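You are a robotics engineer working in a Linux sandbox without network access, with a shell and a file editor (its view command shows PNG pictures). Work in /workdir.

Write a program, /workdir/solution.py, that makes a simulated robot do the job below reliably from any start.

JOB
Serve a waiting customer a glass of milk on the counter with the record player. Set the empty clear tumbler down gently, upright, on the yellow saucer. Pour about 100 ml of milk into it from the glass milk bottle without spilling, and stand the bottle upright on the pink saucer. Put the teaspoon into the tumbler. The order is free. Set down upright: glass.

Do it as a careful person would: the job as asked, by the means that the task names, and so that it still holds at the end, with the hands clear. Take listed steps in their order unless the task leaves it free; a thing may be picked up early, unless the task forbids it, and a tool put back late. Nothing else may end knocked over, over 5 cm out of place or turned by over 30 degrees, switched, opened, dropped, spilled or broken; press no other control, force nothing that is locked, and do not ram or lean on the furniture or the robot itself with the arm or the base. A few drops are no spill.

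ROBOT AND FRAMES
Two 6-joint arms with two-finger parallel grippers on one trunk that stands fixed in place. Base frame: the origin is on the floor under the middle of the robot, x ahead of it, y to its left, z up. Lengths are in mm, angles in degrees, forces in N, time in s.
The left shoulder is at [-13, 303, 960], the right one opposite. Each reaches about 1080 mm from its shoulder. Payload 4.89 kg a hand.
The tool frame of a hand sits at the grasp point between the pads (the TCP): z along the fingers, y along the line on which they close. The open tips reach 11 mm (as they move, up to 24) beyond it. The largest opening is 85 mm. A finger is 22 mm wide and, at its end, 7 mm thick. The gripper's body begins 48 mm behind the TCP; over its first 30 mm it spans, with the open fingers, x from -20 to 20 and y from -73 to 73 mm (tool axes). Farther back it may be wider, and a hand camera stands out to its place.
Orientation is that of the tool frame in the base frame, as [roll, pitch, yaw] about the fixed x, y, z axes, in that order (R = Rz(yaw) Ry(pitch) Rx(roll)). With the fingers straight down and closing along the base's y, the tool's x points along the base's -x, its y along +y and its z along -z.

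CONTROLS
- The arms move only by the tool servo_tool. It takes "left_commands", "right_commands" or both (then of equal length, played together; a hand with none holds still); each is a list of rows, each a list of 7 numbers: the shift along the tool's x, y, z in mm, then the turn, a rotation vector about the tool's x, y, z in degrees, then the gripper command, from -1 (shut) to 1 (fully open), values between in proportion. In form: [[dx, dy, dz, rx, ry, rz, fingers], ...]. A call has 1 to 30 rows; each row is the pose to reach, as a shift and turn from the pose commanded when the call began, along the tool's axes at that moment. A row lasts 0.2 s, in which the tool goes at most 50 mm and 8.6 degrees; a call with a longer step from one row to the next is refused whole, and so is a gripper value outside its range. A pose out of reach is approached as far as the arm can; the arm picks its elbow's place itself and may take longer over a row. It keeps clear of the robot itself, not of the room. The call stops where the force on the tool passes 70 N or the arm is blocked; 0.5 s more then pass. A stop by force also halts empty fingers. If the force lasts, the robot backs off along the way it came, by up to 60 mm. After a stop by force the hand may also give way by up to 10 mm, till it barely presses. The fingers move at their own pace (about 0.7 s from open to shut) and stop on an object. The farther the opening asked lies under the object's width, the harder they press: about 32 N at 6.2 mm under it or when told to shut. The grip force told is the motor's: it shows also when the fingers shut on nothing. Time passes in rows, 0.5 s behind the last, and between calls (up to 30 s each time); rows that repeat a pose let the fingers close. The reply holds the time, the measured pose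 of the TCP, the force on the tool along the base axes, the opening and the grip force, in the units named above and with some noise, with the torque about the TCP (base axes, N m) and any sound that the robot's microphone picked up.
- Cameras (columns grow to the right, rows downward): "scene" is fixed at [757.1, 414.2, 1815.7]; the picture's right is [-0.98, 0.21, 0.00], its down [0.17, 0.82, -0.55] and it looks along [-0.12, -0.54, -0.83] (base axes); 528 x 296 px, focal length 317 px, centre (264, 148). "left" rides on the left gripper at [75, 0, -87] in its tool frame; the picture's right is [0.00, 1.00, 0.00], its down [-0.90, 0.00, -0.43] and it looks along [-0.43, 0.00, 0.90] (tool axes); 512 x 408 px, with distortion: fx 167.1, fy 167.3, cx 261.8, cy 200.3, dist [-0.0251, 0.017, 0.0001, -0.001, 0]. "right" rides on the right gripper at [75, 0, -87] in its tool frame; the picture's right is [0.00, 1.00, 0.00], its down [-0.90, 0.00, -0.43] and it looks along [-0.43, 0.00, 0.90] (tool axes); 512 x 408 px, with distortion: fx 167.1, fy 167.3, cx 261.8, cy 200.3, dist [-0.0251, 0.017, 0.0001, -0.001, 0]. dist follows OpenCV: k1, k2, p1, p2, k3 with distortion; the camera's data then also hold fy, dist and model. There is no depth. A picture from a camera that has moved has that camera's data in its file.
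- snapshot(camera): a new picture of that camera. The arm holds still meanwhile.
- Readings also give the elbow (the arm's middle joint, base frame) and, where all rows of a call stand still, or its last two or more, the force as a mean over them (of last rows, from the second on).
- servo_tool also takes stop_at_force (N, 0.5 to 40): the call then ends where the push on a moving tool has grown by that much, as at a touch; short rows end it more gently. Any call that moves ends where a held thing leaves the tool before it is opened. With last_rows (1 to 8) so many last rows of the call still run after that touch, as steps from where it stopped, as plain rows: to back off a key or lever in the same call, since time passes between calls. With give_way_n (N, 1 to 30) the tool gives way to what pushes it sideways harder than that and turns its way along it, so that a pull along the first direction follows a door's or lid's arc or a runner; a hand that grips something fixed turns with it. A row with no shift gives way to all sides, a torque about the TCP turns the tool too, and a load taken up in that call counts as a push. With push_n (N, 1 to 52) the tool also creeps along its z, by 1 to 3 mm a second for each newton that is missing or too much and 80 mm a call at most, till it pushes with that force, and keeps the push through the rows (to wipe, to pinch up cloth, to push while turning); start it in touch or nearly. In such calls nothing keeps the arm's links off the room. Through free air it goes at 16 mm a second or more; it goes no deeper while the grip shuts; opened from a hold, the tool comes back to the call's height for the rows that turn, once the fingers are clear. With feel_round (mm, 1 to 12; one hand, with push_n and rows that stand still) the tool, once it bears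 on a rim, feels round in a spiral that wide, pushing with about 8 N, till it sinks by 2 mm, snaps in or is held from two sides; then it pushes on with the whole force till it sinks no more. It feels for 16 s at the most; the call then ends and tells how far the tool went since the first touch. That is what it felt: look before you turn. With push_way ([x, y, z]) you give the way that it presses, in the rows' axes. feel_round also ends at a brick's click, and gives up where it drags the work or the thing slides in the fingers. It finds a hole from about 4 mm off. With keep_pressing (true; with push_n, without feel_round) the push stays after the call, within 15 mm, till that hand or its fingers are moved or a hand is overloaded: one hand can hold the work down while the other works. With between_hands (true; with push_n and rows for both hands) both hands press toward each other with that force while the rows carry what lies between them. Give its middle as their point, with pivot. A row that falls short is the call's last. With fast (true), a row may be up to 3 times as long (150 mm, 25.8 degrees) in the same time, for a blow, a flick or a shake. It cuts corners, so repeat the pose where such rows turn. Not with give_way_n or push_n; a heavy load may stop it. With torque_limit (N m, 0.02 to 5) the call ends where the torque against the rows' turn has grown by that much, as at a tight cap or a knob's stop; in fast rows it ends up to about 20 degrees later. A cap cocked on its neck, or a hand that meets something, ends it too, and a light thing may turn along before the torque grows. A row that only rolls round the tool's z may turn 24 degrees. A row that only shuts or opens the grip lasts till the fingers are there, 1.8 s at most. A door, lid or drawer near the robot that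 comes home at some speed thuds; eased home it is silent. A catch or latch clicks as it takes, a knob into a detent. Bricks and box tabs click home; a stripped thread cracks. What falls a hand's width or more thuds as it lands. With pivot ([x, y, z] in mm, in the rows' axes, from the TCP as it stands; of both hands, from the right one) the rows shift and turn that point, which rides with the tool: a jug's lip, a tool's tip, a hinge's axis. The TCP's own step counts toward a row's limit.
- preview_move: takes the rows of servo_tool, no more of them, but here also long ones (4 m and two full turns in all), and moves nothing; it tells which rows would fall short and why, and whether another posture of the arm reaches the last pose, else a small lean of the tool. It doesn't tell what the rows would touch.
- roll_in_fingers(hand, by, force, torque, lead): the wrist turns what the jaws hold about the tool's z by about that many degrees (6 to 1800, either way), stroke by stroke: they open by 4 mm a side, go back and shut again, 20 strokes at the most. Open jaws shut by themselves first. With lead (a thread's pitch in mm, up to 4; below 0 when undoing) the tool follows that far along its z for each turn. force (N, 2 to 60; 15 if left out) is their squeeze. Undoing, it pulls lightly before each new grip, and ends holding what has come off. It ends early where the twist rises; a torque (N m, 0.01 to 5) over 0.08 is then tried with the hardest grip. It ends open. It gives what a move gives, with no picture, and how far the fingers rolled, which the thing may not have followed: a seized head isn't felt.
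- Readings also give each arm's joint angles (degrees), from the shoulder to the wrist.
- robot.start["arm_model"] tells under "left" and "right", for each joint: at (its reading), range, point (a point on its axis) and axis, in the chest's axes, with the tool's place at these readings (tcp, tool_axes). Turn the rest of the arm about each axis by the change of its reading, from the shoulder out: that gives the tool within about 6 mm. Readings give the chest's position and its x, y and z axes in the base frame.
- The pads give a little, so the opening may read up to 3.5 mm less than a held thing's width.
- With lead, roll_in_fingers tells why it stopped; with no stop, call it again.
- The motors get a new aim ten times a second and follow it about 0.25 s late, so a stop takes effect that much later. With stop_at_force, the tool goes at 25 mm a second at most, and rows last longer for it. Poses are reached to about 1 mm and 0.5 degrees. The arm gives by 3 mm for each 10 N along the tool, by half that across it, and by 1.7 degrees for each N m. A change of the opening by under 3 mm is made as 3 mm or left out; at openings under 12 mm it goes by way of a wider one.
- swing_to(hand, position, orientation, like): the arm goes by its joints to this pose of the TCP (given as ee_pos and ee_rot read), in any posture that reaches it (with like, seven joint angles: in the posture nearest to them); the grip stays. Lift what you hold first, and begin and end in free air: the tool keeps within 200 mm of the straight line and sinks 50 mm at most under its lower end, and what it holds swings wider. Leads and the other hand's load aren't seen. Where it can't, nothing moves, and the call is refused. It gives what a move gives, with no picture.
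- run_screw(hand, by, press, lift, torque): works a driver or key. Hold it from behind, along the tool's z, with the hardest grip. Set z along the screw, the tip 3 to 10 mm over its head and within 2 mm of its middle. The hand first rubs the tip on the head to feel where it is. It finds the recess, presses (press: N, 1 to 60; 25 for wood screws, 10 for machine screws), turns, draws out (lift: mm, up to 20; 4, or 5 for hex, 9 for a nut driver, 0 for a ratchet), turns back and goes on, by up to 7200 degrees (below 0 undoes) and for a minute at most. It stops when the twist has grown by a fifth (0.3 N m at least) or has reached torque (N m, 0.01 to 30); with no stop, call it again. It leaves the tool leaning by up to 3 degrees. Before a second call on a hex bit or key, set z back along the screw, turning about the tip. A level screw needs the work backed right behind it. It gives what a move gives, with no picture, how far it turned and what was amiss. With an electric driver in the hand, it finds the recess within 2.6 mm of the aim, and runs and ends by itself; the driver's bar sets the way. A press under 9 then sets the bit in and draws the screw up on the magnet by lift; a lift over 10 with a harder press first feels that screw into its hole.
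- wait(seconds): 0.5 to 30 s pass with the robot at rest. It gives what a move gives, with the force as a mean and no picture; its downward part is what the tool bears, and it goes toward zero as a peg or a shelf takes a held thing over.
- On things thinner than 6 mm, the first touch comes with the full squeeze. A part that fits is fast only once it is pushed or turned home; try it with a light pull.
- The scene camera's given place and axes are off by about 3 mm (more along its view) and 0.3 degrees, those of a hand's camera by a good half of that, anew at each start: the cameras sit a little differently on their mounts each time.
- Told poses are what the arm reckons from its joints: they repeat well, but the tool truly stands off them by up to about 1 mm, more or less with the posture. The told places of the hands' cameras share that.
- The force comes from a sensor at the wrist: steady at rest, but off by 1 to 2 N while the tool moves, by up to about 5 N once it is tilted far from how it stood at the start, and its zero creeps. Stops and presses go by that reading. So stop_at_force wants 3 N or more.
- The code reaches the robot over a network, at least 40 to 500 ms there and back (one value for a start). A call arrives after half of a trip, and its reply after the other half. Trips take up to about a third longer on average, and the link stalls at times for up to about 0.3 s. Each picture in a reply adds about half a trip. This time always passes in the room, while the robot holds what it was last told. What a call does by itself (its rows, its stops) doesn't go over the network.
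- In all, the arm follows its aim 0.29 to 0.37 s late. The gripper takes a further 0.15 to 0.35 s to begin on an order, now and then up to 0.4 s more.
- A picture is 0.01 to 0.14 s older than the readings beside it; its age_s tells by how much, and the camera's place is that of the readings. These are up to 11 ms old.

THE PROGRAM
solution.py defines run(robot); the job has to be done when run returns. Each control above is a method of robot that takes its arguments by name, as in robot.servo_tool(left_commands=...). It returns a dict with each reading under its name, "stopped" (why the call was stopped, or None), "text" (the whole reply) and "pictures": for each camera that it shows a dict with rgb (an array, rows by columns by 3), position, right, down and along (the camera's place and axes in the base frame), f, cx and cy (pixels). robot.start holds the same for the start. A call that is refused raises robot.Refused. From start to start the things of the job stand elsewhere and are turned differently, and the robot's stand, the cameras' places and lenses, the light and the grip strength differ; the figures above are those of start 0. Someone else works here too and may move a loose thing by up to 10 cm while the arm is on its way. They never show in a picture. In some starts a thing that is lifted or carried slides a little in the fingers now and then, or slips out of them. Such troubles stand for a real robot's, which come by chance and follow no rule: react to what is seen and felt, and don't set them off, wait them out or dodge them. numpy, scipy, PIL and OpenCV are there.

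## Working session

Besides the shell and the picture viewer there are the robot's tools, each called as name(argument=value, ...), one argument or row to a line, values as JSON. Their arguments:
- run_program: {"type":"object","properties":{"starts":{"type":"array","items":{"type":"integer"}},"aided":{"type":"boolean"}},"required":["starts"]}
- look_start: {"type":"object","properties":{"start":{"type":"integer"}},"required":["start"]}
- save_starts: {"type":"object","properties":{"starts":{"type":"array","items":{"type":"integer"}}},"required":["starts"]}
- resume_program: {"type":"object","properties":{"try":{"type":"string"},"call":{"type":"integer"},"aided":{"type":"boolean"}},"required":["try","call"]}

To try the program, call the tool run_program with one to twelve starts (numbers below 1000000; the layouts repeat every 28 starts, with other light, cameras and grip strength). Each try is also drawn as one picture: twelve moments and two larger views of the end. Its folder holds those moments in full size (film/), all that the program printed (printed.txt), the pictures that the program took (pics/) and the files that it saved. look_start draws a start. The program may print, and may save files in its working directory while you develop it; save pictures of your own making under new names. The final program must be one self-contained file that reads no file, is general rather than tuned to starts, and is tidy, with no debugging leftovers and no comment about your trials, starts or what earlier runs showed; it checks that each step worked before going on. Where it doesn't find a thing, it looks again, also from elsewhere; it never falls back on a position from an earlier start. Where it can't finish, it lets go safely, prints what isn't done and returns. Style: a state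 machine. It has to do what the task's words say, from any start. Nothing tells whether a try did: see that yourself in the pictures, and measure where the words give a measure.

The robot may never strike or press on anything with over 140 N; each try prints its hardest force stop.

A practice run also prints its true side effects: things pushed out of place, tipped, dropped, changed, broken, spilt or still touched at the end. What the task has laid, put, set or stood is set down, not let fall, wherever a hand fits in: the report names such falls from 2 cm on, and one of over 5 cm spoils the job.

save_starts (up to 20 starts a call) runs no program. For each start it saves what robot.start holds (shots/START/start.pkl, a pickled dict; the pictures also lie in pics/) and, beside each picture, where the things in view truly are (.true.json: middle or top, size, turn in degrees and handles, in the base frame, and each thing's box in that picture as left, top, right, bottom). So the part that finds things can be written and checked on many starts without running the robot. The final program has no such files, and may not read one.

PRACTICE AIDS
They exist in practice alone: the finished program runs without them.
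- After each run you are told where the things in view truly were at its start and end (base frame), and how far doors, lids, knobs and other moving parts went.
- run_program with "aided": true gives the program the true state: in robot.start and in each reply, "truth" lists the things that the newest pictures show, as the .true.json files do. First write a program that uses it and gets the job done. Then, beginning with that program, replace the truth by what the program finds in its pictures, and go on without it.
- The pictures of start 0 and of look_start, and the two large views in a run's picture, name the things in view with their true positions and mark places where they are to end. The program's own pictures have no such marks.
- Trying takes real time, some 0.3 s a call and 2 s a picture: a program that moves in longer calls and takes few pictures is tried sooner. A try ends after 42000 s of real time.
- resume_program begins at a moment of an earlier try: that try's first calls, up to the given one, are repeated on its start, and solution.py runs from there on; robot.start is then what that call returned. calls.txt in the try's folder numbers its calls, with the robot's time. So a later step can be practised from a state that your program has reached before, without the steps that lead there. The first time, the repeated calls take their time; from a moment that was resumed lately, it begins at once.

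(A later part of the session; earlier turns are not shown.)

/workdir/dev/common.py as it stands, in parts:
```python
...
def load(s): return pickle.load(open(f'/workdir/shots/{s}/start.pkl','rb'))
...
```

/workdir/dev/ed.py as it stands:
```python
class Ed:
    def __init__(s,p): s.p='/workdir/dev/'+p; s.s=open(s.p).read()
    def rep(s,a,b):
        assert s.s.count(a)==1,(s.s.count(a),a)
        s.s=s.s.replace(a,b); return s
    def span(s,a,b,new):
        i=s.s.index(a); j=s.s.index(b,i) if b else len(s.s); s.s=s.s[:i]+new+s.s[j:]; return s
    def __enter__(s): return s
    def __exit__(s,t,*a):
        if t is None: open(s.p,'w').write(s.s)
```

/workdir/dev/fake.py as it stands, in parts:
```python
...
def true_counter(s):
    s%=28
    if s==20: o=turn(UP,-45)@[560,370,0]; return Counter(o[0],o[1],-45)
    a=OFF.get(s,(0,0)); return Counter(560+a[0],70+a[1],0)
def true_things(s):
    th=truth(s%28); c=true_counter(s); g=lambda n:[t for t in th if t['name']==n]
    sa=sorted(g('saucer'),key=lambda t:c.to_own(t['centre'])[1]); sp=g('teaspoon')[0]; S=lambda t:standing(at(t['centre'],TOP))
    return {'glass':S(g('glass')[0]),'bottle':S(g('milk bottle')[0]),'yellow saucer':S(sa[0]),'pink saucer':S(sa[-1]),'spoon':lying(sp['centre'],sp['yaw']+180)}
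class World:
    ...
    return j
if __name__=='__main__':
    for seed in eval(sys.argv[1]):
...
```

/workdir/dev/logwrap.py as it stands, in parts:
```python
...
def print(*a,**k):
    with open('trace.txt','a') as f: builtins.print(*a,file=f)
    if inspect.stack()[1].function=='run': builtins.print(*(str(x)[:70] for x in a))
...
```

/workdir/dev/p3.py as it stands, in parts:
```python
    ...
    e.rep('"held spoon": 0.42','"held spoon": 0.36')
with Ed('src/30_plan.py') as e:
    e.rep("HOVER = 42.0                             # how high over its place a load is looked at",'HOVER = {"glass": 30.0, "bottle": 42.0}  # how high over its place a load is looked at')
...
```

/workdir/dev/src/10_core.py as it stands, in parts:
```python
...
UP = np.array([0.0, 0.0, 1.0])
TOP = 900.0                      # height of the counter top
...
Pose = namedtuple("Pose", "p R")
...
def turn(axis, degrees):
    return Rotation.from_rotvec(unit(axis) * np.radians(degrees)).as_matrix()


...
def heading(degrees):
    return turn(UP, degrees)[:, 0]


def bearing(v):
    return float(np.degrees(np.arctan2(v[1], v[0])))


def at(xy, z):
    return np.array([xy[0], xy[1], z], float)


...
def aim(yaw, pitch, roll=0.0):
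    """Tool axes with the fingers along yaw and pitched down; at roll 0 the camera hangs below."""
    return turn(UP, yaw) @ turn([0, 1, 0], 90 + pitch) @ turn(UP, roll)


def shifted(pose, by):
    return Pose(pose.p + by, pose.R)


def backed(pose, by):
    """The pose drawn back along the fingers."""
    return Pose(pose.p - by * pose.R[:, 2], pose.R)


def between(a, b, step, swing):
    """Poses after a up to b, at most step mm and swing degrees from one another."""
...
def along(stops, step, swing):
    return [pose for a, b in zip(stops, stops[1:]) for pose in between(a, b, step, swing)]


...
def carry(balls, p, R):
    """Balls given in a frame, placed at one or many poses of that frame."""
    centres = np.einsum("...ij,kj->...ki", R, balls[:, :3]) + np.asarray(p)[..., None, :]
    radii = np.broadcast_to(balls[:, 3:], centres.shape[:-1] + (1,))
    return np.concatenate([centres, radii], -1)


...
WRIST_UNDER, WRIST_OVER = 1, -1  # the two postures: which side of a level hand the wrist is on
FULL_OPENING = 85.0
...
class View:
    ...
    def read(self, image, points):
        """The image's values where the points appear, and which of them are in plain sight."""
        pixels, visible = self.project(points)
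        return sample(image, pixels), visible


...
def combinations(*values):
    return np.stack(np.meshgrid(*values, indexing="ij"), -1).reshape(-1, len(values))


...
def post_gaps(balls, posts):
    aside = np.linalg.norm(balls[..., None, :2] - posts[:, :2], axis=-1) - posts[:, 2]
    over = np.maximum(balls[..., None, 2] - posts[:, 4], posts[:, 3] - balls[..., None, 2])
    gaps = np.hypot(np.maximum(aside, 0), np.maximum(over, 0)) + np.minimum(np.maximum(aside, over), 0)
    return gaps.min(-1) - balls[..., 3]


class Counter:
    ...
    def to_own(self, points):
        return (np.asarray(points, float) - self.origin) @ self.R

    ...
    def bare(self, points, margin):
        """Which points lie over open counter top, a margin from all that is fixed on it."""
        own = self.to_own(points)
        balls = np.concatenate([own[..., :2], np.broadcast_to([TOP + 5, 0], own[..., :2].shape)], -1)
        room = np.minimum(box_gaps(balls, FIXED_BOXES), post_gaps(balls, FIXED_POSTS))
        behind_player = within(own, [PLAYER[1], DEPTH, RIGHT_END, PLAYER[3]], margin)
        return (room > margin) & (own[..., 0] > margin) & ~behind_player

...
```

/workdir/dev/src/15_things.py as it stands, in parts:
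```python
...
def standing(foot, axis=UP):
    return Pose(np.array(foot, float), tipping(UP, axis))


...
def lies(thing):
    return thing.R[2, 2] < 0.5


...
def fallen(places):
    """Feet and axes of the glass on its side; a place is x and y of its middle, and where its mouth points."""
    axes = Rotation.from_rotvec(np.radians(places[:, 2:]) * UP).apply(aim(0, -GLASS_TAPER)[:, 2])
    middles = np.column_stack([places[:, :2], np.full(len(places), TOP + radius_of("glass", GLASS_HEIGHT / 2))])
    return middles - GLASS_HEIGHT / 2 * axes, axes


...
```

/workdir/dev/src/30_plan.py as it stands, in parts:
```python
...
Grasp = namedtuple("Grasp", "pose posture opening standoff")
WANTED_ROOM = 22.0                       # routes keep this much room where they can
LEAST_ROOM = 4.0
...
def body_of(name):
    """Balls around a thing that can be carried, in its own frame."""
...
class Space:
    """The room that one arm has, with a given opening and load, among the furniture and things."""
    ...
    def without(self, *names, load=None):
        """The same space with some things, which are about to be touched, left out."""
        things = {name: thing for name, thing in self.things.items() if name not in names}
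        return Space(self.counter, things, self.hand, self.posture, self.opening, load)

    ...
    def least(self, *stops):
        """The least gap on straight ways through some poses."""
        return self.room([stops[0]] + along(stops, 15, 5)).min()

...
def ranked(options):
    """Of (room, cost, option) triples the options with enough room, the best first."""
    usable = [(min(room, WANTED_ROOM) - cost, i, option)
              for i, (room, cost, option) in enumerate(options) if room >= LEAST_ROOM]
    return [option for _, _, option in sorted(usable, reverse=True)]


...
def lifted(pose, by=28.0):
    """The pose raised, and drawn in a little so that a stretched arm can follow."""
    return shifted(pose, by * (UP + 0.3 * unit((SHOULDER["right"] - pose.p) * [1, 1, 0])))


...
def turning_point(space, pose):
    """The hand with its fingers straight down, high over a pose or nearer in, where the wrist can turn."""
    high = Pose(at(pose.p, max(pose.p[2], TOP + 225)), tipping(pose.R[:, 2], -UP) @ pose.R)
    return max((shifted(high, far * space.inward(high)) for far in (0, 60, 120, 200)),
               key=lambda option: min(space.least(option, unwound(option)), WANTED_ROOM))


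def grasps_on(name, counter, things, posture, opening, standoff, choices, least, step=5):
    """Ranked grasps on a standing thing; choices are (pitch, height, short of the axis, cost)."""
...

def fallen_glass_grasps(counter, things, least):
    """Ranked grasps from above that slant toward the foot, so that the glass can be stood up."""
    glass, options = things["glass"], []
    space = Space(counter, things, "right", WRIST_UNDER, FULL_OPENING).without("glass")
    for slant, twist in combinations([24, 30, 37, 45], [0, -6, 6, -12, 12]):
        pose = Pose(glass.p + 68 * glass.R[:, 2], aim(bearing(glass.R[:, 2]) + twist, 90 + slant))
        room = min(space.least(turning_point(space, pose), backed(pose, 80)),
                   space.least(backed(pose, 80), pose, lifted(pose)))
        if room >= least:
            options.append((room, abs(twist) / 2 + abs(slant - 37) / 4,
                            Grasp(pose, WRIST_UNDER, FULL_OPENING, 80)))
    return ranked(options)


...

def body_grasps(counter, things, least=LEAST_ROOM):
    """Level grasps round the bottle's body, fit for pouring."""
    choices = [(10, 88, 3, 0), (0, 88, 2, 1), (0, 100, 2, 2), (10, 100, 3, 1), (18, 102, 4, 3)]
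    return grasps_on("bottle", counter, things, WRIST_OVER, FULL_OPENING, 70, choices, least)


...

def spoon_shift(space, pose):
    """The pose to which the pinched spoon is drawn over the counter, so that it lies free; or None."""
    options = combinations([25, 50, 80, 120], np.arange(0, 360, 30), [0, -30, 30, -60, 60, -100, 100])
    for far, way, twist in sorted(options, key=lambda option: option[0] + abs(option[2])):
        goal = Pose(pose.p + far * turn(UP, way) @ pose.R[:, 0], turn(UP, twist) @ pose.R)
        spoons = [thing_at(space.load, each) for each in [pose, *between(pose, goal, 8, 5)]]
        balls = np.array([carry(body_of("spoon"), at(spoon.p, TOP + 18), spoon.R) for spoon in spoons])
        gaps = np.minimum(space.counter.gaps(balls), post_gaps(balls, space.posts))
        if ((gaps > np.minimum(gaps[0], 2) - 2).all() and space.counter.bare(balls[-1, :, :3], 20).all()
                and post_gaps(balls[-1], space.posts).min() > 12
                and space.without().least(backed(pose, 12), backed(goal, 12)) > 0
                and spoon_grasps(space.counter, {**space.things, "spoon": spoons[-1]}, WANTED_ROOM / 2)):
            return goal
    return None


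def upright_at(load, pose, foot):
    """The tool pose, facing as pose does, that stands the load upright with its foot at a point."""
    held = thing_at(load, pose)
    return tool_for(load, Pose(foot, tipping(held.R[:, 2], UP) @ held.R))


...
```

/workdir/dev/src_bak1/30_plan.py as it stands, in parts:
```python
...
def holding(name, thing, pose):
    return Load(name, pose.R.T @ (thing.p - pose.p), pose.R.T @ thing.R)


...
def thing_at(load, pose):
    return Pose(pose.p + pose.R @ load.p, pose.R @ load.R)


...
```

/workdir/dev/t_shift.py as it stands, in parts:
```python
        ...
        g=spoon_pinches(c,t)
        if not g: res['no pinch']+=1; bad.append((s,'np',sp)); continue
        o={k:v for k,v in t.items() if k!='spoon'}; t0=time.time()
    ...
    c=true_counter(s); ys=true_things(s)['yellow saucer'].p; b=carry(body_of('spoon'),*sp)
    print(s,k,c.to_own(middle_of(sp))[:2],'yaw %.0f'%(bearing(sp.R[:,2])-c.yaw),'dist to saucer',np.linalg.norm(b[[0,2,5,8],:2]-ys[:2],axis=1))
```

```bash
cd /workdir/dev; cp -r src src_bak_0103d; python - <<'E'
from ed import Ed
with Ed('src/30_plan.py') as e:
    e.span('def fallen_glass_grasps(','def body_grasps','''def wall_grasps(counter, things, heights, slants, least):
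    """Ranked grasps from above round the fallen glass; with a slant over zero they point toward its foot."""
    foot, axis, options = things["glass"].p, things["glass"].R[:, 2], []
    space = Space(counter, things, "right", WRIST_UNDER, FULL_OPENING).without("glass")
    for height, slant, lean, twist in combinations(heights, slants, [0, -10, 10, -19, 19], [0, -8, 8]):
        R = turn(axis, lean) @ aim(bearing(axis) + twist, 90 + slant)
        pose = backed(Pose(foot + height * axis, R), abs(lean) / 5)
        room = space.least(backed(pose, 80), pose, lifted(pose))
        if room >= least and space.least(turning_point(space, pose), backed(pose, 80)) >= least:
            options.append((room, abs(twist) / 2 + abs(slant - slants[0]) / 4,
                            Grasp(pose, WRIST_UNDER, FULL_OPENING, 80)))
    return ranked(options)


def glass_grasps(counter, things, least=LEAST_ROOM):
    """Grasps near the rim, by which the glass can be stood down."""
    if lies(things["glass"]):
        return wall_grasps(counter, things, [68], (37, 24, 30, 45), least)
    choices = [(pitch, 71, 0, abs(pitch - 50) / 10) for pitch in (35, 43, 50, 60, 72)]
    return grasps_on("glass", counter, things, WRIST_UNDER, FULL_OPENING, 80, choices, least)


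def glass_pinches(counter, things):
    """Grasps at any slant, fit only for drawing the fallen glass along."""
    return wall_grasps(counter, things, (25, 55), (0, 20, -20, -35, -50, 50), LEAST_ROOM / 2)


''')
    e.span('def spoon_shift(','def upright_at(','''def draw_free(space, pose, plan):
    """The pose to which a pinched thing is drawn over the counter, so that a plan finds a grasp; or None."""
    name = space.load.name
    options = combinations([25, 50, 80, 120, 170, 240], np.arange(0, 360, 20), np.arange(-120, 121, 30))
    for far, way, twist in sorted(options, key=lambda option: option[0] + abs(option[2])):
        goal = Pose(pose.p + far * heading(way), turn(UP, twist) @ pose.R)
        path = [thing_at(space.load, each) for each in [pose, *between(pose, goal, 8, 5)]]
        balls = np.array([carry(body_of(name), *thing) for thing in path])
        balls[..., 2] = np.maximum(balls[..., 2], TOP + 3 + balls[..., 3])
        gaps = np.minimum(space.counter.gaps(balls), post_gaps(balls, space.posts))
        if ((gaps > np.minimum(gaps[0], 2) - 2).all() and space.counter.bare(balls[-1, :, :3], 25).all()
                and post_gaps(balls[-1], space.posts).min() > 12
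                and space.without().least(shifted(pose, 6 * UP), shifted(goal, 6 * UP), backed(goal, 60)) > 0
                and plan(space.counter, {**space.things, name: path[-1]}, WANTED_ROOM / 2)):
            return goal
    return None


''')
E
cat > t_fall4.py <<'E'
import sys; K=int(sys.argv[1]); sys.argv=['x']
exec(open('fake.py').read().replace("if __name__=='__main__':","if 0:"))
from collections import Counter as C
rng=np.random.default_rng(K); res=C(); tm=[]; tg=[]
for s in range(K,28,2):
    c=true_counter(s); th=true_things(s); th['bottle']=standing(at(th['pink saucer'].p,907)); s0=th.pop('glass').p
    n=0
    while n<5:
        a=rng.random(); pl=np.r_[(s0*(1-a)+a*th['yellow saucer'].p)[:2]+rng.normal(size=2)*70,rng.uniform(0,360)]; T=Pose(fallen(pl[None])[0][0],aim(pl[2],-3.2))
        b=carry(body_of('glass'),T.p+3*UP,T.R); sp=Space(c,th,'right',1,85)
        if not c.bare(at(pl,TOP),20) or c.gaps(b).min()<0 or post_gaps(b,sp.posts).min()<0: continue
        n+=1; t={**th,'glass':T}; t0=time.time(); g=glass_grasps(c,t); tg.append(time.time()-t0); k='direct'
        if not g:
            g=glass_pinches(c,t); k='no pinch'
            if g:
                t0=time.time(); goal=draw_free(Space(c,th,'right',1,68,holding('glass',T,g[0].pose)),shifted(g[0].pose,4*UP),glass_grasps); tm.append(time.time()-t0); k='shift' if goal else 'no goal'
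        res[k]+=1
        if k!='direct': print(s,k,c.to_own(at(pl,0))[:2],'yaw %.0f'%(pl[2]-c.yaw),'%.1fs'%tm[-1] if tm else '',flush=True)
print(res,np.max(tg))
E
export OMP_NUM_THREADS=1 OPENBLAS_NUM_THREADS=1; timeout 550 python t_fall4.py 0 > /tmp/a0 & timeout 550 python t_fall4.py 1 > /tmp/a1; wait; cat /tmp/a0 /tmp/a1
```

```text
0 shift [ 197.4 -139.1] yaw 6 0.6s
0 no pinch [ 528.1 -346.2] yaw 233 0.6s
0 shift [ 221.3 -240.1] yaw 353 1.1s
2 shift [ 178.3 -131.4] yaw 129 0.7s
2 shift [ 361.  -182.5] yaw 86 0.4s
4 shift [ 236.6 -292.6] yaw 19 1.7s
4 shift [ 183.9 -251.4] yaw 6 0.5s
6 shift [ 288.3 -192. ] yaw 345 0.7s
6 shift [ 259.9 -197.4] yaw 16 2.2s
10 shift [ 348.7 -252.7] yaw 50 1.0s
14 shift [ 230.9 -177.2] yaw 6 1.1s
14 shift [ 273.4 -241.3] yaw 39 1.2s
16 shift [ 363.4 -196.7] yaw 357 3.6s
18 shift [ 435.4 -237.3] yaw 56 1.9s
18 shift [ 430.8 -256.8] yaw 17 3.6s
20 shift [ 469.9 -221.3] yaw 339 15.2s
22 shift [ 320.8 -210.1] yaw 350 2.6s
24 shift [ 162.8 -167.8] yaw 28 0.2s
26 no pinch [ 441.1 -104.2] yaw 155 0.2s
Counter({'direct': 51, 'shift': 17, 'no pinch': 2}) 1.28800630569458
1 shift [ 358.  -202.8] yaw 342 2.5s
3 shift [ 238.3 -206. ] yaw 53 0.5s
5 shift [ 347.7 -252.6] yaw 38 1.2s
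5 no pinch [ 324.1 -357.5] yaw 359 1.2s
7 shift [ 251.2 -300.4] yaw 350 1.3s
9 shift [ 185.1 -350. ] yaw 350 0.3s
11 shift [ 401.2 -268.7] yaw 56 1.5s
11 shift [ 370.1 -250.5] yaw 33 4.0s
11 shift [ 365.6 -287.8] yaw 30 3.8s
15 shift [ 231.8 -194.4] yaw 44 1.0s
17 shift [ 365.3 -230.5] yaw 49 1.5s
17 shift [ 300.1 -215.5] yaw 57 0.6s
19 shift [ 259.  -354.5] yaw 321 1.1s
19 shift [ 361.  -191.8] yaw 75 0.6s
21 shift [ 407.6 -348.2] yaw 47 0.5s
23 shift [ 291.2 -312.7] yaw 1 3.2s
25 shift [ 214.5 -189.4] yaw 352 0.6s
Counter({'direct': 53, 'shift': 16, 'no pinch': 1}) 1.2977111339569092
```

```bash
cd /workdir/dev; wc -l src/*.py; cat src/50_job.py
```

```text
  503 src/10_core.py
  116 src/15_things.py
  320 src/20_see.py
  371 src/30_plan.py
   80 src/40_drive.py
  530 src/50_job.py
 1920 total


# ---------------------------------------------------------------- the job

AIMED_ML, ENOUGH_ML = 100.0, 88.0
MOST_ML = 520.0                  # the bottle holds no more than this
GRIP_WIDTHS = {"glass": (62, 76), "bottle": (44, 83), "spoon": (1, 18)}
# How far a load may have moved in the fingers (see slid) and still be worked with.
FIRM_HOLD = {"glass": (12, 10, 7), "bottle": (12, 10, 7), "spoon": (30, 10, 75)}
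LOST_HOLD = (45.0, 0.0, 0.0)     # what is assumed of a held load that isn't recognised
PARKING = Pose(np.array([400.0, 390.0, 1270.0]), aim(-45, 50))
MOST_SETBACKS, MOST_TIPPINGS = 12, 7


class Job:
    """The state machine. Each state is a method that returns the next state, or None at the end.

    find_room -> survey -> choose -> take_glass -> place_glass -> choose
                                  -> take_bottle -> (pour ->) place_bottle -> choose
                                  -> take_spoon -> place_spoon -> check_spoon -> choose
                                  -> shift_spoon -> survey
                                  -> finish
    A setback in any state leads to recover and a new survey; a setback there leads to let_go.
    After too many setbacks the machine ends, with empty hands.
    """

    def __init__(self, robot):
        self.robot = robot
        self.right, self.left = Hand(robot, "right"), Hand(robot, "left")
        self.counter = None
        self.things = {}             # what stands or lies on the counter, by name
        self.load = None             # what the right hand holds, as last seen
        self.as_taken = None         # how it sat in the fingers when they shut
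        self.taken_at = None         # where the hand was then
        self.slide = np.zeros(3)     # how it has moved in them since
        self.milk = 0.0              # ml in the glass
        self.full = None             # ml seen in the bottle when it was last taken
        self.kept = MOST_ML          # the most that it still holds, going by how far it was tipped
        self.spoon_in = False
        self.surveys = self.tippings = self.setbacks = 0

    def run(self):
        state = self.find_room
        while state:
            try:
                state = state()
            except (Setback, self.robot.Refused) as setback:
                print(f"{state.__name__}: {setback}")
                self.setbacks += 1
                ends = state in (self.find_room, self.finish, self.let_go)
                state = None if ends else self.let_go if state == self.recover else self.recover
        left_over = self.not_done()
        print("Not done: " + "; ".join(left_over) if left_over else f"Served, with {self.milk:.0f} ml of milk.")

    # ------------------------------------------------------------ what is known

    def stands_on(self, name, saucer):
        return (name in self.things and saucer in self.things and not lies(self.things[name])
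                and apart(self.things[name].p, self.things[saucer].p) < 14)

    def poured(self):
        return self.milk > ENOUGH_ML

    def holds(self):
        least, most = GRIP_WIDTHS[self.load.name] if self.load else (0, 0)
        return least < self.right.opening < most

    def not_done(self):
        steps = [(self.stands_on("glass", "yellow saucer"), "the tumbler isn't on the yellow saucer"),
                 (self.poured(), f"only {self.milk:.0f} ml of milk are poured"),
                 (self.stands_on("bottle", "pink saucer"), "the bottle isn't on the pink saucer"),
                 (self.spoon_in, "the teaspoon isn't in the tumbler"),
                 (not self.holds(), "the hand has found no safe place for what it holds")]
        return [text for done, text in steps if not done]

    def space(self):
        return Space(self.counter, self.things, "right", self.right.posture, self.right.opening, self.load)

    # ------------------------------------------------------------ looking

    def view(self, camera, picture):
        blockers = [hand.balls(own_camera=hand.name == camera) for hand in (self.right, self.left)]
        if self.counter:
            blockers.append(self.counter.blockers())
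        for hand in (self.right, self.left):
            if hand.name == camera:
                picture = {**picture, "position": picture["position"] + hand.pose.R @ hand.camera_shift}
        return View(picture, np.vstack(blockers))

    def look(self, *cameras):
        return [self.view(camera, self.robot.snapshot(camera=camera)["pictures"][camera])
                for camera in cameras]

    def find_again(self, name, views, weight=0.4):
        """Update a thing's place from new pictures; returns how far it was off.

        Where the old place and the new one agree, the new one counts with a given weight.
        """
        before = self.things[name]
        if name == "spoon":
            found = find_spoon(views, self.counter, middle_of(before))
        elif lies(before):
            found = find_fallen_glass(views, self.counter, before)
        else:
            found = find_round(name, views, self.counter, self.things, before.p, self.milk)
        if found is None:
            raise Setback(f"the {name} isn't where it was")
        off = max(apart(found.p, before.p), apart(middle_of(found), middle_of(before)))
        self.things[name] = found if off > 8 else shifted(found, (1 - weight) * (before.p - found.p))
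        return off

    def check_grip(self):
        if self.load and not self.holds():
            raise Setback(f"the {self.load.name} isn't in the hand")

    def see_load(self, view):
        """Update how the load sits in the fingers; returns how far its foot has moved.

        A bottle that hangs by its neck stays plumb and has no room to slide.
        """
        self.check_grip()
        if np.linalg.norm(self.as_taken.p) > NECK_HEIGHT:
            return 0.0
        slide = find_slide(self.as_taken, view, self.right.pose)
        self.slide = np.array(LOST_HOLD) if slide is None else slide
        places, turns = slid(self.as_taken, self.slide[None])
        before, self.load = self.load, self.load._replace(p=places[0], R=turns[0])
        return float(np.linalg.norm(self.load.p - before.p))

    def check_hold(self):
        if (np.abs(self.slide) > FIRM_HOLD[self.load.name]).any():
            raise Setback(f"the {self.load.name} has slid in the fingers")

    # ------------------------------------------------------------ moving

    def travel(self, goal):
        route = self.space().route(self.right.pose, goal)
        if route is None:
            raise Setback("there is no free way")
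        self.right.move(*route, step=20.0 if self.load else 42.0)
        self.check_grip()

    def first_reachable(self, options, pose_of=lambda option: option):
        space = self.space()
        for option in islice(options, 12):
            if space.route(self.right.pose, pose_of(option)):
                return option
        raise Setback("there is no room for the hand")

    def take_posture(self, posture):
        if self.right.posture != posture:
            self.travel(free_air(self.counter, self.right.posture))
            self.right.swing(free_air(self.counter, posture), posture)

    def rise_and_unwind(self):
        """Raise the hand, point its fingers down, and turn the wrist to the middle of its range."""
        high = turning_point(self.space(), self.right.pose)
        self.travel(high)
        self.right.move(unwound(high))
        self.check_grip()

    def wind_for(self, pose):
        """Go high over a place with the fingers down, and turn the wrist there as a pose needs it."""
        high = turning_point(self.space(), pose)
        self.travel(unwound(high))
        self.right.move(high)

    def withdraw(self):
        """Open the empty hand, and draw it back and up, clear of whatever may stand about it."""
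        self.right.set_opening(self.right.opening + 20)
        space, pose = self.space(), self.right.pose
        way_back = space.least(pose, backed(pose, 60)) > min(space.least(pose), LEAST_ROOM) - 2
        if way_back and pose.p[2] < TOP + 240:
            self.right.move(backed(pose, 60), step=14.0)
        if self.right.wound:
            self.rise_and_unwind()
        high = Pose(at(self.right.pose.p, max(self.right.pose.p[2], TOP + 270)), self.right.pose.R)
        self.travel(self.first_reachable(shifted(high, far * space.inward(high)) for far in (0, 60, 150, 280)))

    # ------------------------------------------------------------ taking and putting

    def line_up(self, name, plan):
        """Bring the open hand before a thing and look at it; returns the grasp that fits what is seen."""
        for _ in range(4):
            grasps = plan(self.counter, self.things)
            if not grasps:
                raise Setback(f"there is no room to grasp the {name}")
            self.take_posture(grasps[0].posture)
            self.right.set_opening(grasps[0].opening)
            if lies(self.things[name]):
                self.wind_for(grasps[0].pose)
            grasp = self.first_reachable(grasps, lambda option: backed(option.pose, option.standoff))
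            self.travel(backed(grasp.pose, grasp.standoff))
            relation = holding(name, self.things[name], grasp.pose)
            for _ in range(3):
                view, = self.look("right")
                off = self.find_again(name, [view], weight=1.0)
                if off > 12:
                    break
                if name == "bottle":
                    self.full = milk_in(name, view, self.things[name]) or self.full
                pose = tool_for(relation, self.things[name])
                self.right.move(backed(pose, grasp.standoff))
                if off < 4:
                    return pose
        raise Setback(f"the {name} doesn't stay in one place")

    def grip(self, name, plan):
        pose = self.line_up(name, plan)
        if name == "spoon":
            self.right.move(backed(pose, 24), step=14.0)
            if not self.right.feel_toward(backed(pose, -6), 4.0):
                raise Setback("the fingers didn't reach the counter")
        elif self.right.feel_toward(pose, 9.0, step=5.0):
            raise Setback(f"the fingers met something on their way round the {name}")
        self.right.set_opening(0)
        self.taken_at, self.slide = self.right.pose, np.zeros(3)
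        self.load = self.as_taken = centred(holding(name, self.things.pop(name), self.taken_at))
        self.check_grip()

    def take(self, name, plan):
        from_above = lies(self.things[name])
        self.grip(name, plan)
        self.right.move(lifted(self.right.pose), step=8.0)
        if from_above:
            self.rise_and_unwind()
        self.see_load(*self.look("right"))
        self.check_hold()

    def lower_until_touch(self, lowest):
        """Lower the hand until it is stopped twice at one height."""
        for attempt in range(5):
            height = self.right.pose.p[2]
            if not self.right.feel_toward(lowest, 4.0, step=1.6):
                break
            self.check_grip()
            if attempt and height - self.right.pose.p[2] < 1.2:
                return
        raise Setback(f"the {self.load.name} found nothing to rest on")

    def carry_over(self, feet):
        """Bring the load just over the first of some places where it can be stood; returns that place."""
        space, pose = self.space(), self.right.pose
        options = ((foot, shifted(goal, HOVER[self.load.name] * UP)) for foot in feet
                   for goal in set_downs(space, pose, foot)[:12 if len(feet) == 1 else 3])
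        foot, over = self.first_reachable(options, lambda option: option[1])
        self.travel(over)
        return foot

    def put_down(self, foot):
        """Stand the load, which hangs just over a place, there; let go and draw back."""
        name, goal = self.load.name, upright_at(self.load, self.right.pose, foot)
        self.right.move(shifted(goal, HOVER[name] * UP), step=8.0, swing=3.0)
        self.lower_until_touch(shifted(goal, -(10 + max(self.slide[0], 0)) * UP))
        if self.right.pose.p[2] > goal.p[2] + 10:
            self.see_load(*self.look("right"))
            if thing_at(self.load, self.right.pose).p[2] > foot[2] + 10:
                self.right.move(shifted(self.right.pose, 25 * UP), step=8.0)
                raise Setback(f"something is in the way under the {name}")
        self.right.set_opening(min(self.right.opening + 20, FULL_OPENING))
        self.things[name], self.load = standing(foot), None
        self.right.move(backed(self.right.pose, 75), step=15.0)

    def put_on(self, saucer):
        name = self.load.name
        for _ in range(5):
            self.carry_over([at(self.things[saucer].p, TOP + SEATS[name])])
            views = self.look("right", "left", "scene")
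            if max(self.see_load(views[0]), self.find_again(saucer, views)) < 6:
                break
        else:
            raise Setback(f"the {saucer} doesn't stay in one place")
        self.put_down(at(self.things[saucer].p, TOP + SEATS[name]))
        views = self.look("right", "left", "scene")
        self.find_again(saucer, views)
        self.find_again(name, views)
        if not self.stands_on(name, saucer):
            raise Setback(f"the {name} isn't in the middle of the {saucer}")

    def put_back(self):
        """Lay the spoon where it was taken, or stand another load on the nearest free place."""
        if self.load.name == "spoon":
            if self.right.pose.p[2] > TOP + 100:
                self.wind_for(self.taken_at)
                self.travel(backed(self.taken_at, 80))
            self.right.feel_toward(backed(self.taken_at, 1), 4.0, step=4.0)
            self.load = None
            return
        here = thing_at(self.load, self.right.pose).p
        feet = free_places(self.space()) or [at(thing_at(self.as_taken, self.taken_at).p, TOP)]
        for _ in range(3):
            foot = self.carry_over(sorted(feet, key=lambda foot: apart(foot, here)))
            if self.see_load(*self.look("right")) < 6:
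                break
        self.put_down(foot)

    def face_with_spoon(self):
        """Hold the spoon where the camera sees the glass beside it; returns the pose that stands it inside."""
        for _ in range(4):
            space, glass = self.space(), self.things["glass"]
            plans = ((goal, pose) for goal in spoon_insertions(space, glass)
                     for pose in spoon_viewpoints(space, glass, goal)[:2])
            goal, viewpoint = self.first_reachable(plans, lambda plan: plan[1])
            self.travel(viewpoint)
            view, = self.look("right")
            tip = thing_at(self.load, goal).p - glass.p
            moved = self.see_load(view)
            self.check_hold()
            if self.find_again("glass", [view]) > 8:
                raise Setback("the glass has been moved")
            if moved < 20:
                return shifted(goal, self.things["glass"].p + tip - thing_at(self.load, goal).p)
        raise Setback("the spoon doesn't keep still in the fingers")

    # ------------------------------------------------------------ pouring

    def face_glass(self):
        """Hold the bottle where the camera sees the glass beside it; returns the way to pour from there."""
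        for _ in range(4):
            plans = pour_plans(self.space(), self.things["glass"])
            pour, viewpoint = self.first_reachable(plans, lambda plan: plan[1])
            self.travel(viewpoint)
            view, = self.look("right")
            self.see_load(view)
            if self.find_again("glass", [view]) < 8:
                self.see_level(view)
                return pour
        raise Setback("the glass doesn't stay in one place")

    def see_level(self, view):
        """Update the ml in the glass from its level, once the bottle has been tipped over it."""
        seen = milk_in("glass", view, self.things["glass"]) if self.kept < MOST_ML else None
        if seen:
            self.milk = (seen + self.milk) / 2 if abs(seen - self.milk) < 20 else seen

    def tip(self, pour, content):
        """Tip the bottle, which holds so many ml, over the glass until that has enough; right it again."""
        hand, glass, load = self.right, self.things["glass"], self.load

        def tilt_to(tilt, step, rise=0.0):
            now = np.degrees(np.arccos(np.clip(thing_at(load, hand.pose).R[2, 2], -1, 1)))
            tilts = np.linspace(now, tilt, int(abs(tilt - now) / step) + 2)[1:]
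            hand.move(*[shifted(pour_pose(load, glass, pour, each), rise * UP) for each in tilts], step=25.0)

        gauge = Gauge(self.milk + content, known=bool(self.full or self.milk))
        tilt = tilt_keeping(content + 2 * HOLDBACK_ML)
        try:
            tilt_to(tilt - 7, 4.0)
            self.see_load(*self.look("right"))
            self.check_hold()
            load, slide = self.load, self.slide[0]
            tilt_to(tilt, 1.0)
            while (last := tilt_keeping(gauge.total - AIMED_ML)) > tilt + 0.05:
                tilt = min(tilt + 0.6, last)
                self.kept = content = min(content, kept_at(tilt))
                tilt_to(tilt, 0.3)
                view, = self.look("right")
                gauge.update(view, glass, content)
                if gauge.known:
                    self.milk = max(gauge.total - content, 0.0)
                self.see_load(view)
                if abs(self.slide[0] - slide) > 10:
                    raise Setback("the bottle has slid in the fingers")
            hand.wait(5.0)
            tilt_to(tilt - 12, 6.0)
            hand.wait(1.5)
        except Setback:
            tilt_to(0, 4.0, rise=50.0)
            raise
        tilt_to(0, 4.0)

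    # ------------------------------------------------------------ states

    def find_room(self):
        pictures = self.robot.start["pictures"]
        for hand in (self.right, self.left):
            hand.camera_shift = camera_shift(self.view(hand.name, pictures[hand.name]), hand.pose)
        self.counter = find_counter([self.view(camera, picture) for camera, picture in pictures.items()])
        for yaw in (0, 30, -20):
            self.left.move(Pose(PARKING.p, turn(UP, yaw) @ PARKING.R))
            self.counter = self.counter or find_counter(self.look("right", "left", "scene"))
            if self.counter:
                return self.survey
        raise Setback("the counter isn't seen")

    def survey(self):
        self.take_posture(WRIST_UNDER)
        self.right.set_opening(FULL_OPENING)
        views, found = [], {}
        for pose in survey_poses(self.counter, self.surveys):
            if self.space().route(self.right.pose, pose):
                self.travel(pose)
                views += self.look("right")
        if not self.surveys:
            self.counter = refine_counter(views, self.counter, 12, 1.5)
        self.surveys += 1
        views += self.look("left", "scene")
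        for name in (*SAUCERS, "bottle", "glass"):
            toppled = name == "glass" and self.setbacks and find_fallen_glass(views, self.counter)
            self.milk = 0.0 if toppled else self.milk
            covered = name in SAUCERS and (self.stands_on("glass", name) or self.stands_on("bottle", name))
            near = self.things[name].p if covered else None
            found[name] = toppled or find_round(name, views, self.counter, found, near, self.milk)
            if found[name] is None:
                raise Setback(f"the {name} isn't seen")
            self.things[name] = found[name]
        spoon = None if self.spoon_in else find_spoon(views, self.counter)
        if spoon is None and not self.spoon_in:
            self.spoon_in = self.poured() and any(handle_shows(view, found["glass"]) for view in views)
            if not self.spoon_in:
                raise Setback("the spoon isn't seen")
        self.things["spoon"] = spoon or standing(found["glass"].p)
        return self.choose

    def choose(self):
        if not self.stands_on("glass", "yellow saucer"):
            bottle_in_way = (not self.stands_on("bottle", "pink saucer")
                             and not glass_grasps(self.counter, self.things, WANTED_ROOM / 2))
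            return self.take_bottle if bottle_in_way else self.take_glass
        if not (self.poured() and self.stands_on("bottle", "pink saucer")):
            return self.take_bottle
        if self.spoon_in:
            return self.finish
        return self.take_spoon if spoon_grasps(self.counter, self.things) else self.shift_spoon

    def take_glass(self):
        self.take("glass", glass_grasps)
        return self.place_glass

    def place_glass(self):
        self.put_on("yellow saucer")
        return self.choose

    def take_bottle(self):
        to_pour = self.stands_on("glass", "yellow saucer") and not self.poured()
        by_body = to_pour and (self.stands_on("bottle", "pink saucer")
                               or body_grasps(self.counter, self.things, WANTED_ROOM / 2))
        self.take("bottle", body_grasps if by_body else neck_grasps)
        return self.pour if by_body else self.place_bottle

    def pour(self):
        pour, viewpoint = self.face_glass(), self.right.pose
        if self.poured():
            return self.place_bottle
        self.check_hold()
        content = min(self.kept, self.full or MOST_ML)
        self.tippings += 1
        if self.tippings > MOST_TIPPINGS or content < AIMED_ML - self.milk + HOLDBACK_ML:
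            self.setbacks = MOST_SETBACKS
            raise Setback("the bottle doesn't give enough milk")
        self.tip(pour, content)
        self.travel(viewpoint)
        view, = self.look("right")
        self.see_load(view)
        self.see_level(view)
        return self.place_bottle if self.poured() else self.pour

    def place_bottle(self):
        self.put_on("pink saucer")
        return self.choose

    def shift_spoon(self):
        self.grip("spoon", spoon_pinches)
        start = backed(self.taken_at, 4)
        goal = spoon_shift(self.space(), start)
        if goal is None:
            raise Setback("there is no room to draw the spoon free")
        self.right.move(start, goal, step=6.0, swing=4.0)
        self.load = None
        self.withdraw()
        return self.survey

    def take_spoon(self):
        self.take("spoon", spoon_grasps)
        return self.place_spoon

    def place_spoon(self):
        goal = self.face_with_spoon()
        over = over_glass(self.load, self.things["glass"], goal)
        self.right.move(Pose(at(self.right.pose.p, over.p[2]), goal.R), over, step=25.0)
        self.check_grip()
        self.right.feel_toward(shifted(goal, -3 * UP), 3.0, step=4.0)
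        if self.holds() and self.right.pose.p[2] > goal.p[2] + 15:
            self.right.move(over, step=12.0)
            raise Setback("the spoon was stopped over the bottom of the glass")
        self.right.set_opening(30.0)
        self.things["spoon"], self.load = standing(self.things["glass"].p), None
        self.right.move(backed(self.right.pose, 70), step=14.0)
        return self.check_spoon

    def check_spoon(self):
        pose = self.right.pose
        for rise, aside in ((0, 0), (30, 45), (30, -45)):
            if rise:
                self.travel(shifted(backed(pose, 15), rise * UP + aside * pose.R[:, 1]))
            self.spoon_in = handle_shows(*self.look("right"), self.things["glass"])
            if self.spoon_in:
                return self.choose
        raise Setback("the spoon isn't seen in the glass")

    def recover(self):
        if self.holds():
            self.put_back()
        self.load = None
        self.withdraw()
        return self.survey if self.setbacks < MOST_SETBACKS else None

    def let_go(self):
        """With no way planned, lower the load where it is and feel the way back from it."""
        hand = self.right
        if self.holds():
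            held = thing_at(self.load, hand.pose)
            if not self.counter.bare(held.p, 45):
                raise Setback(f"there is no free counter under the {self.load.name}")
            if self.load.name != "spoon":
                hand.feel_toward(upright_at(self.load, hand.pose, held.p), 9.0, step=5.0)
            hand.feel_toward(Pose(at(hand.pose.p, TOP), hand.pose.R), 4.0, step=3.0)
            hand.set_opening(hand.opening + 20)
        self.load = None
        hand.feel_toward(backed(hand.pose, 70), 9.0, step=5.0)
        hand.feel_toward(Pose(at(hand.pose.p, TOP + 270), hand.pose.R), 9.0, step=5.0)
        return self.survey if self.setbacks < MOST_SETBACKS else None

    def finish(self):
        self.withdraw()
        return None


def run(robot):
    Job(robot).run()
```

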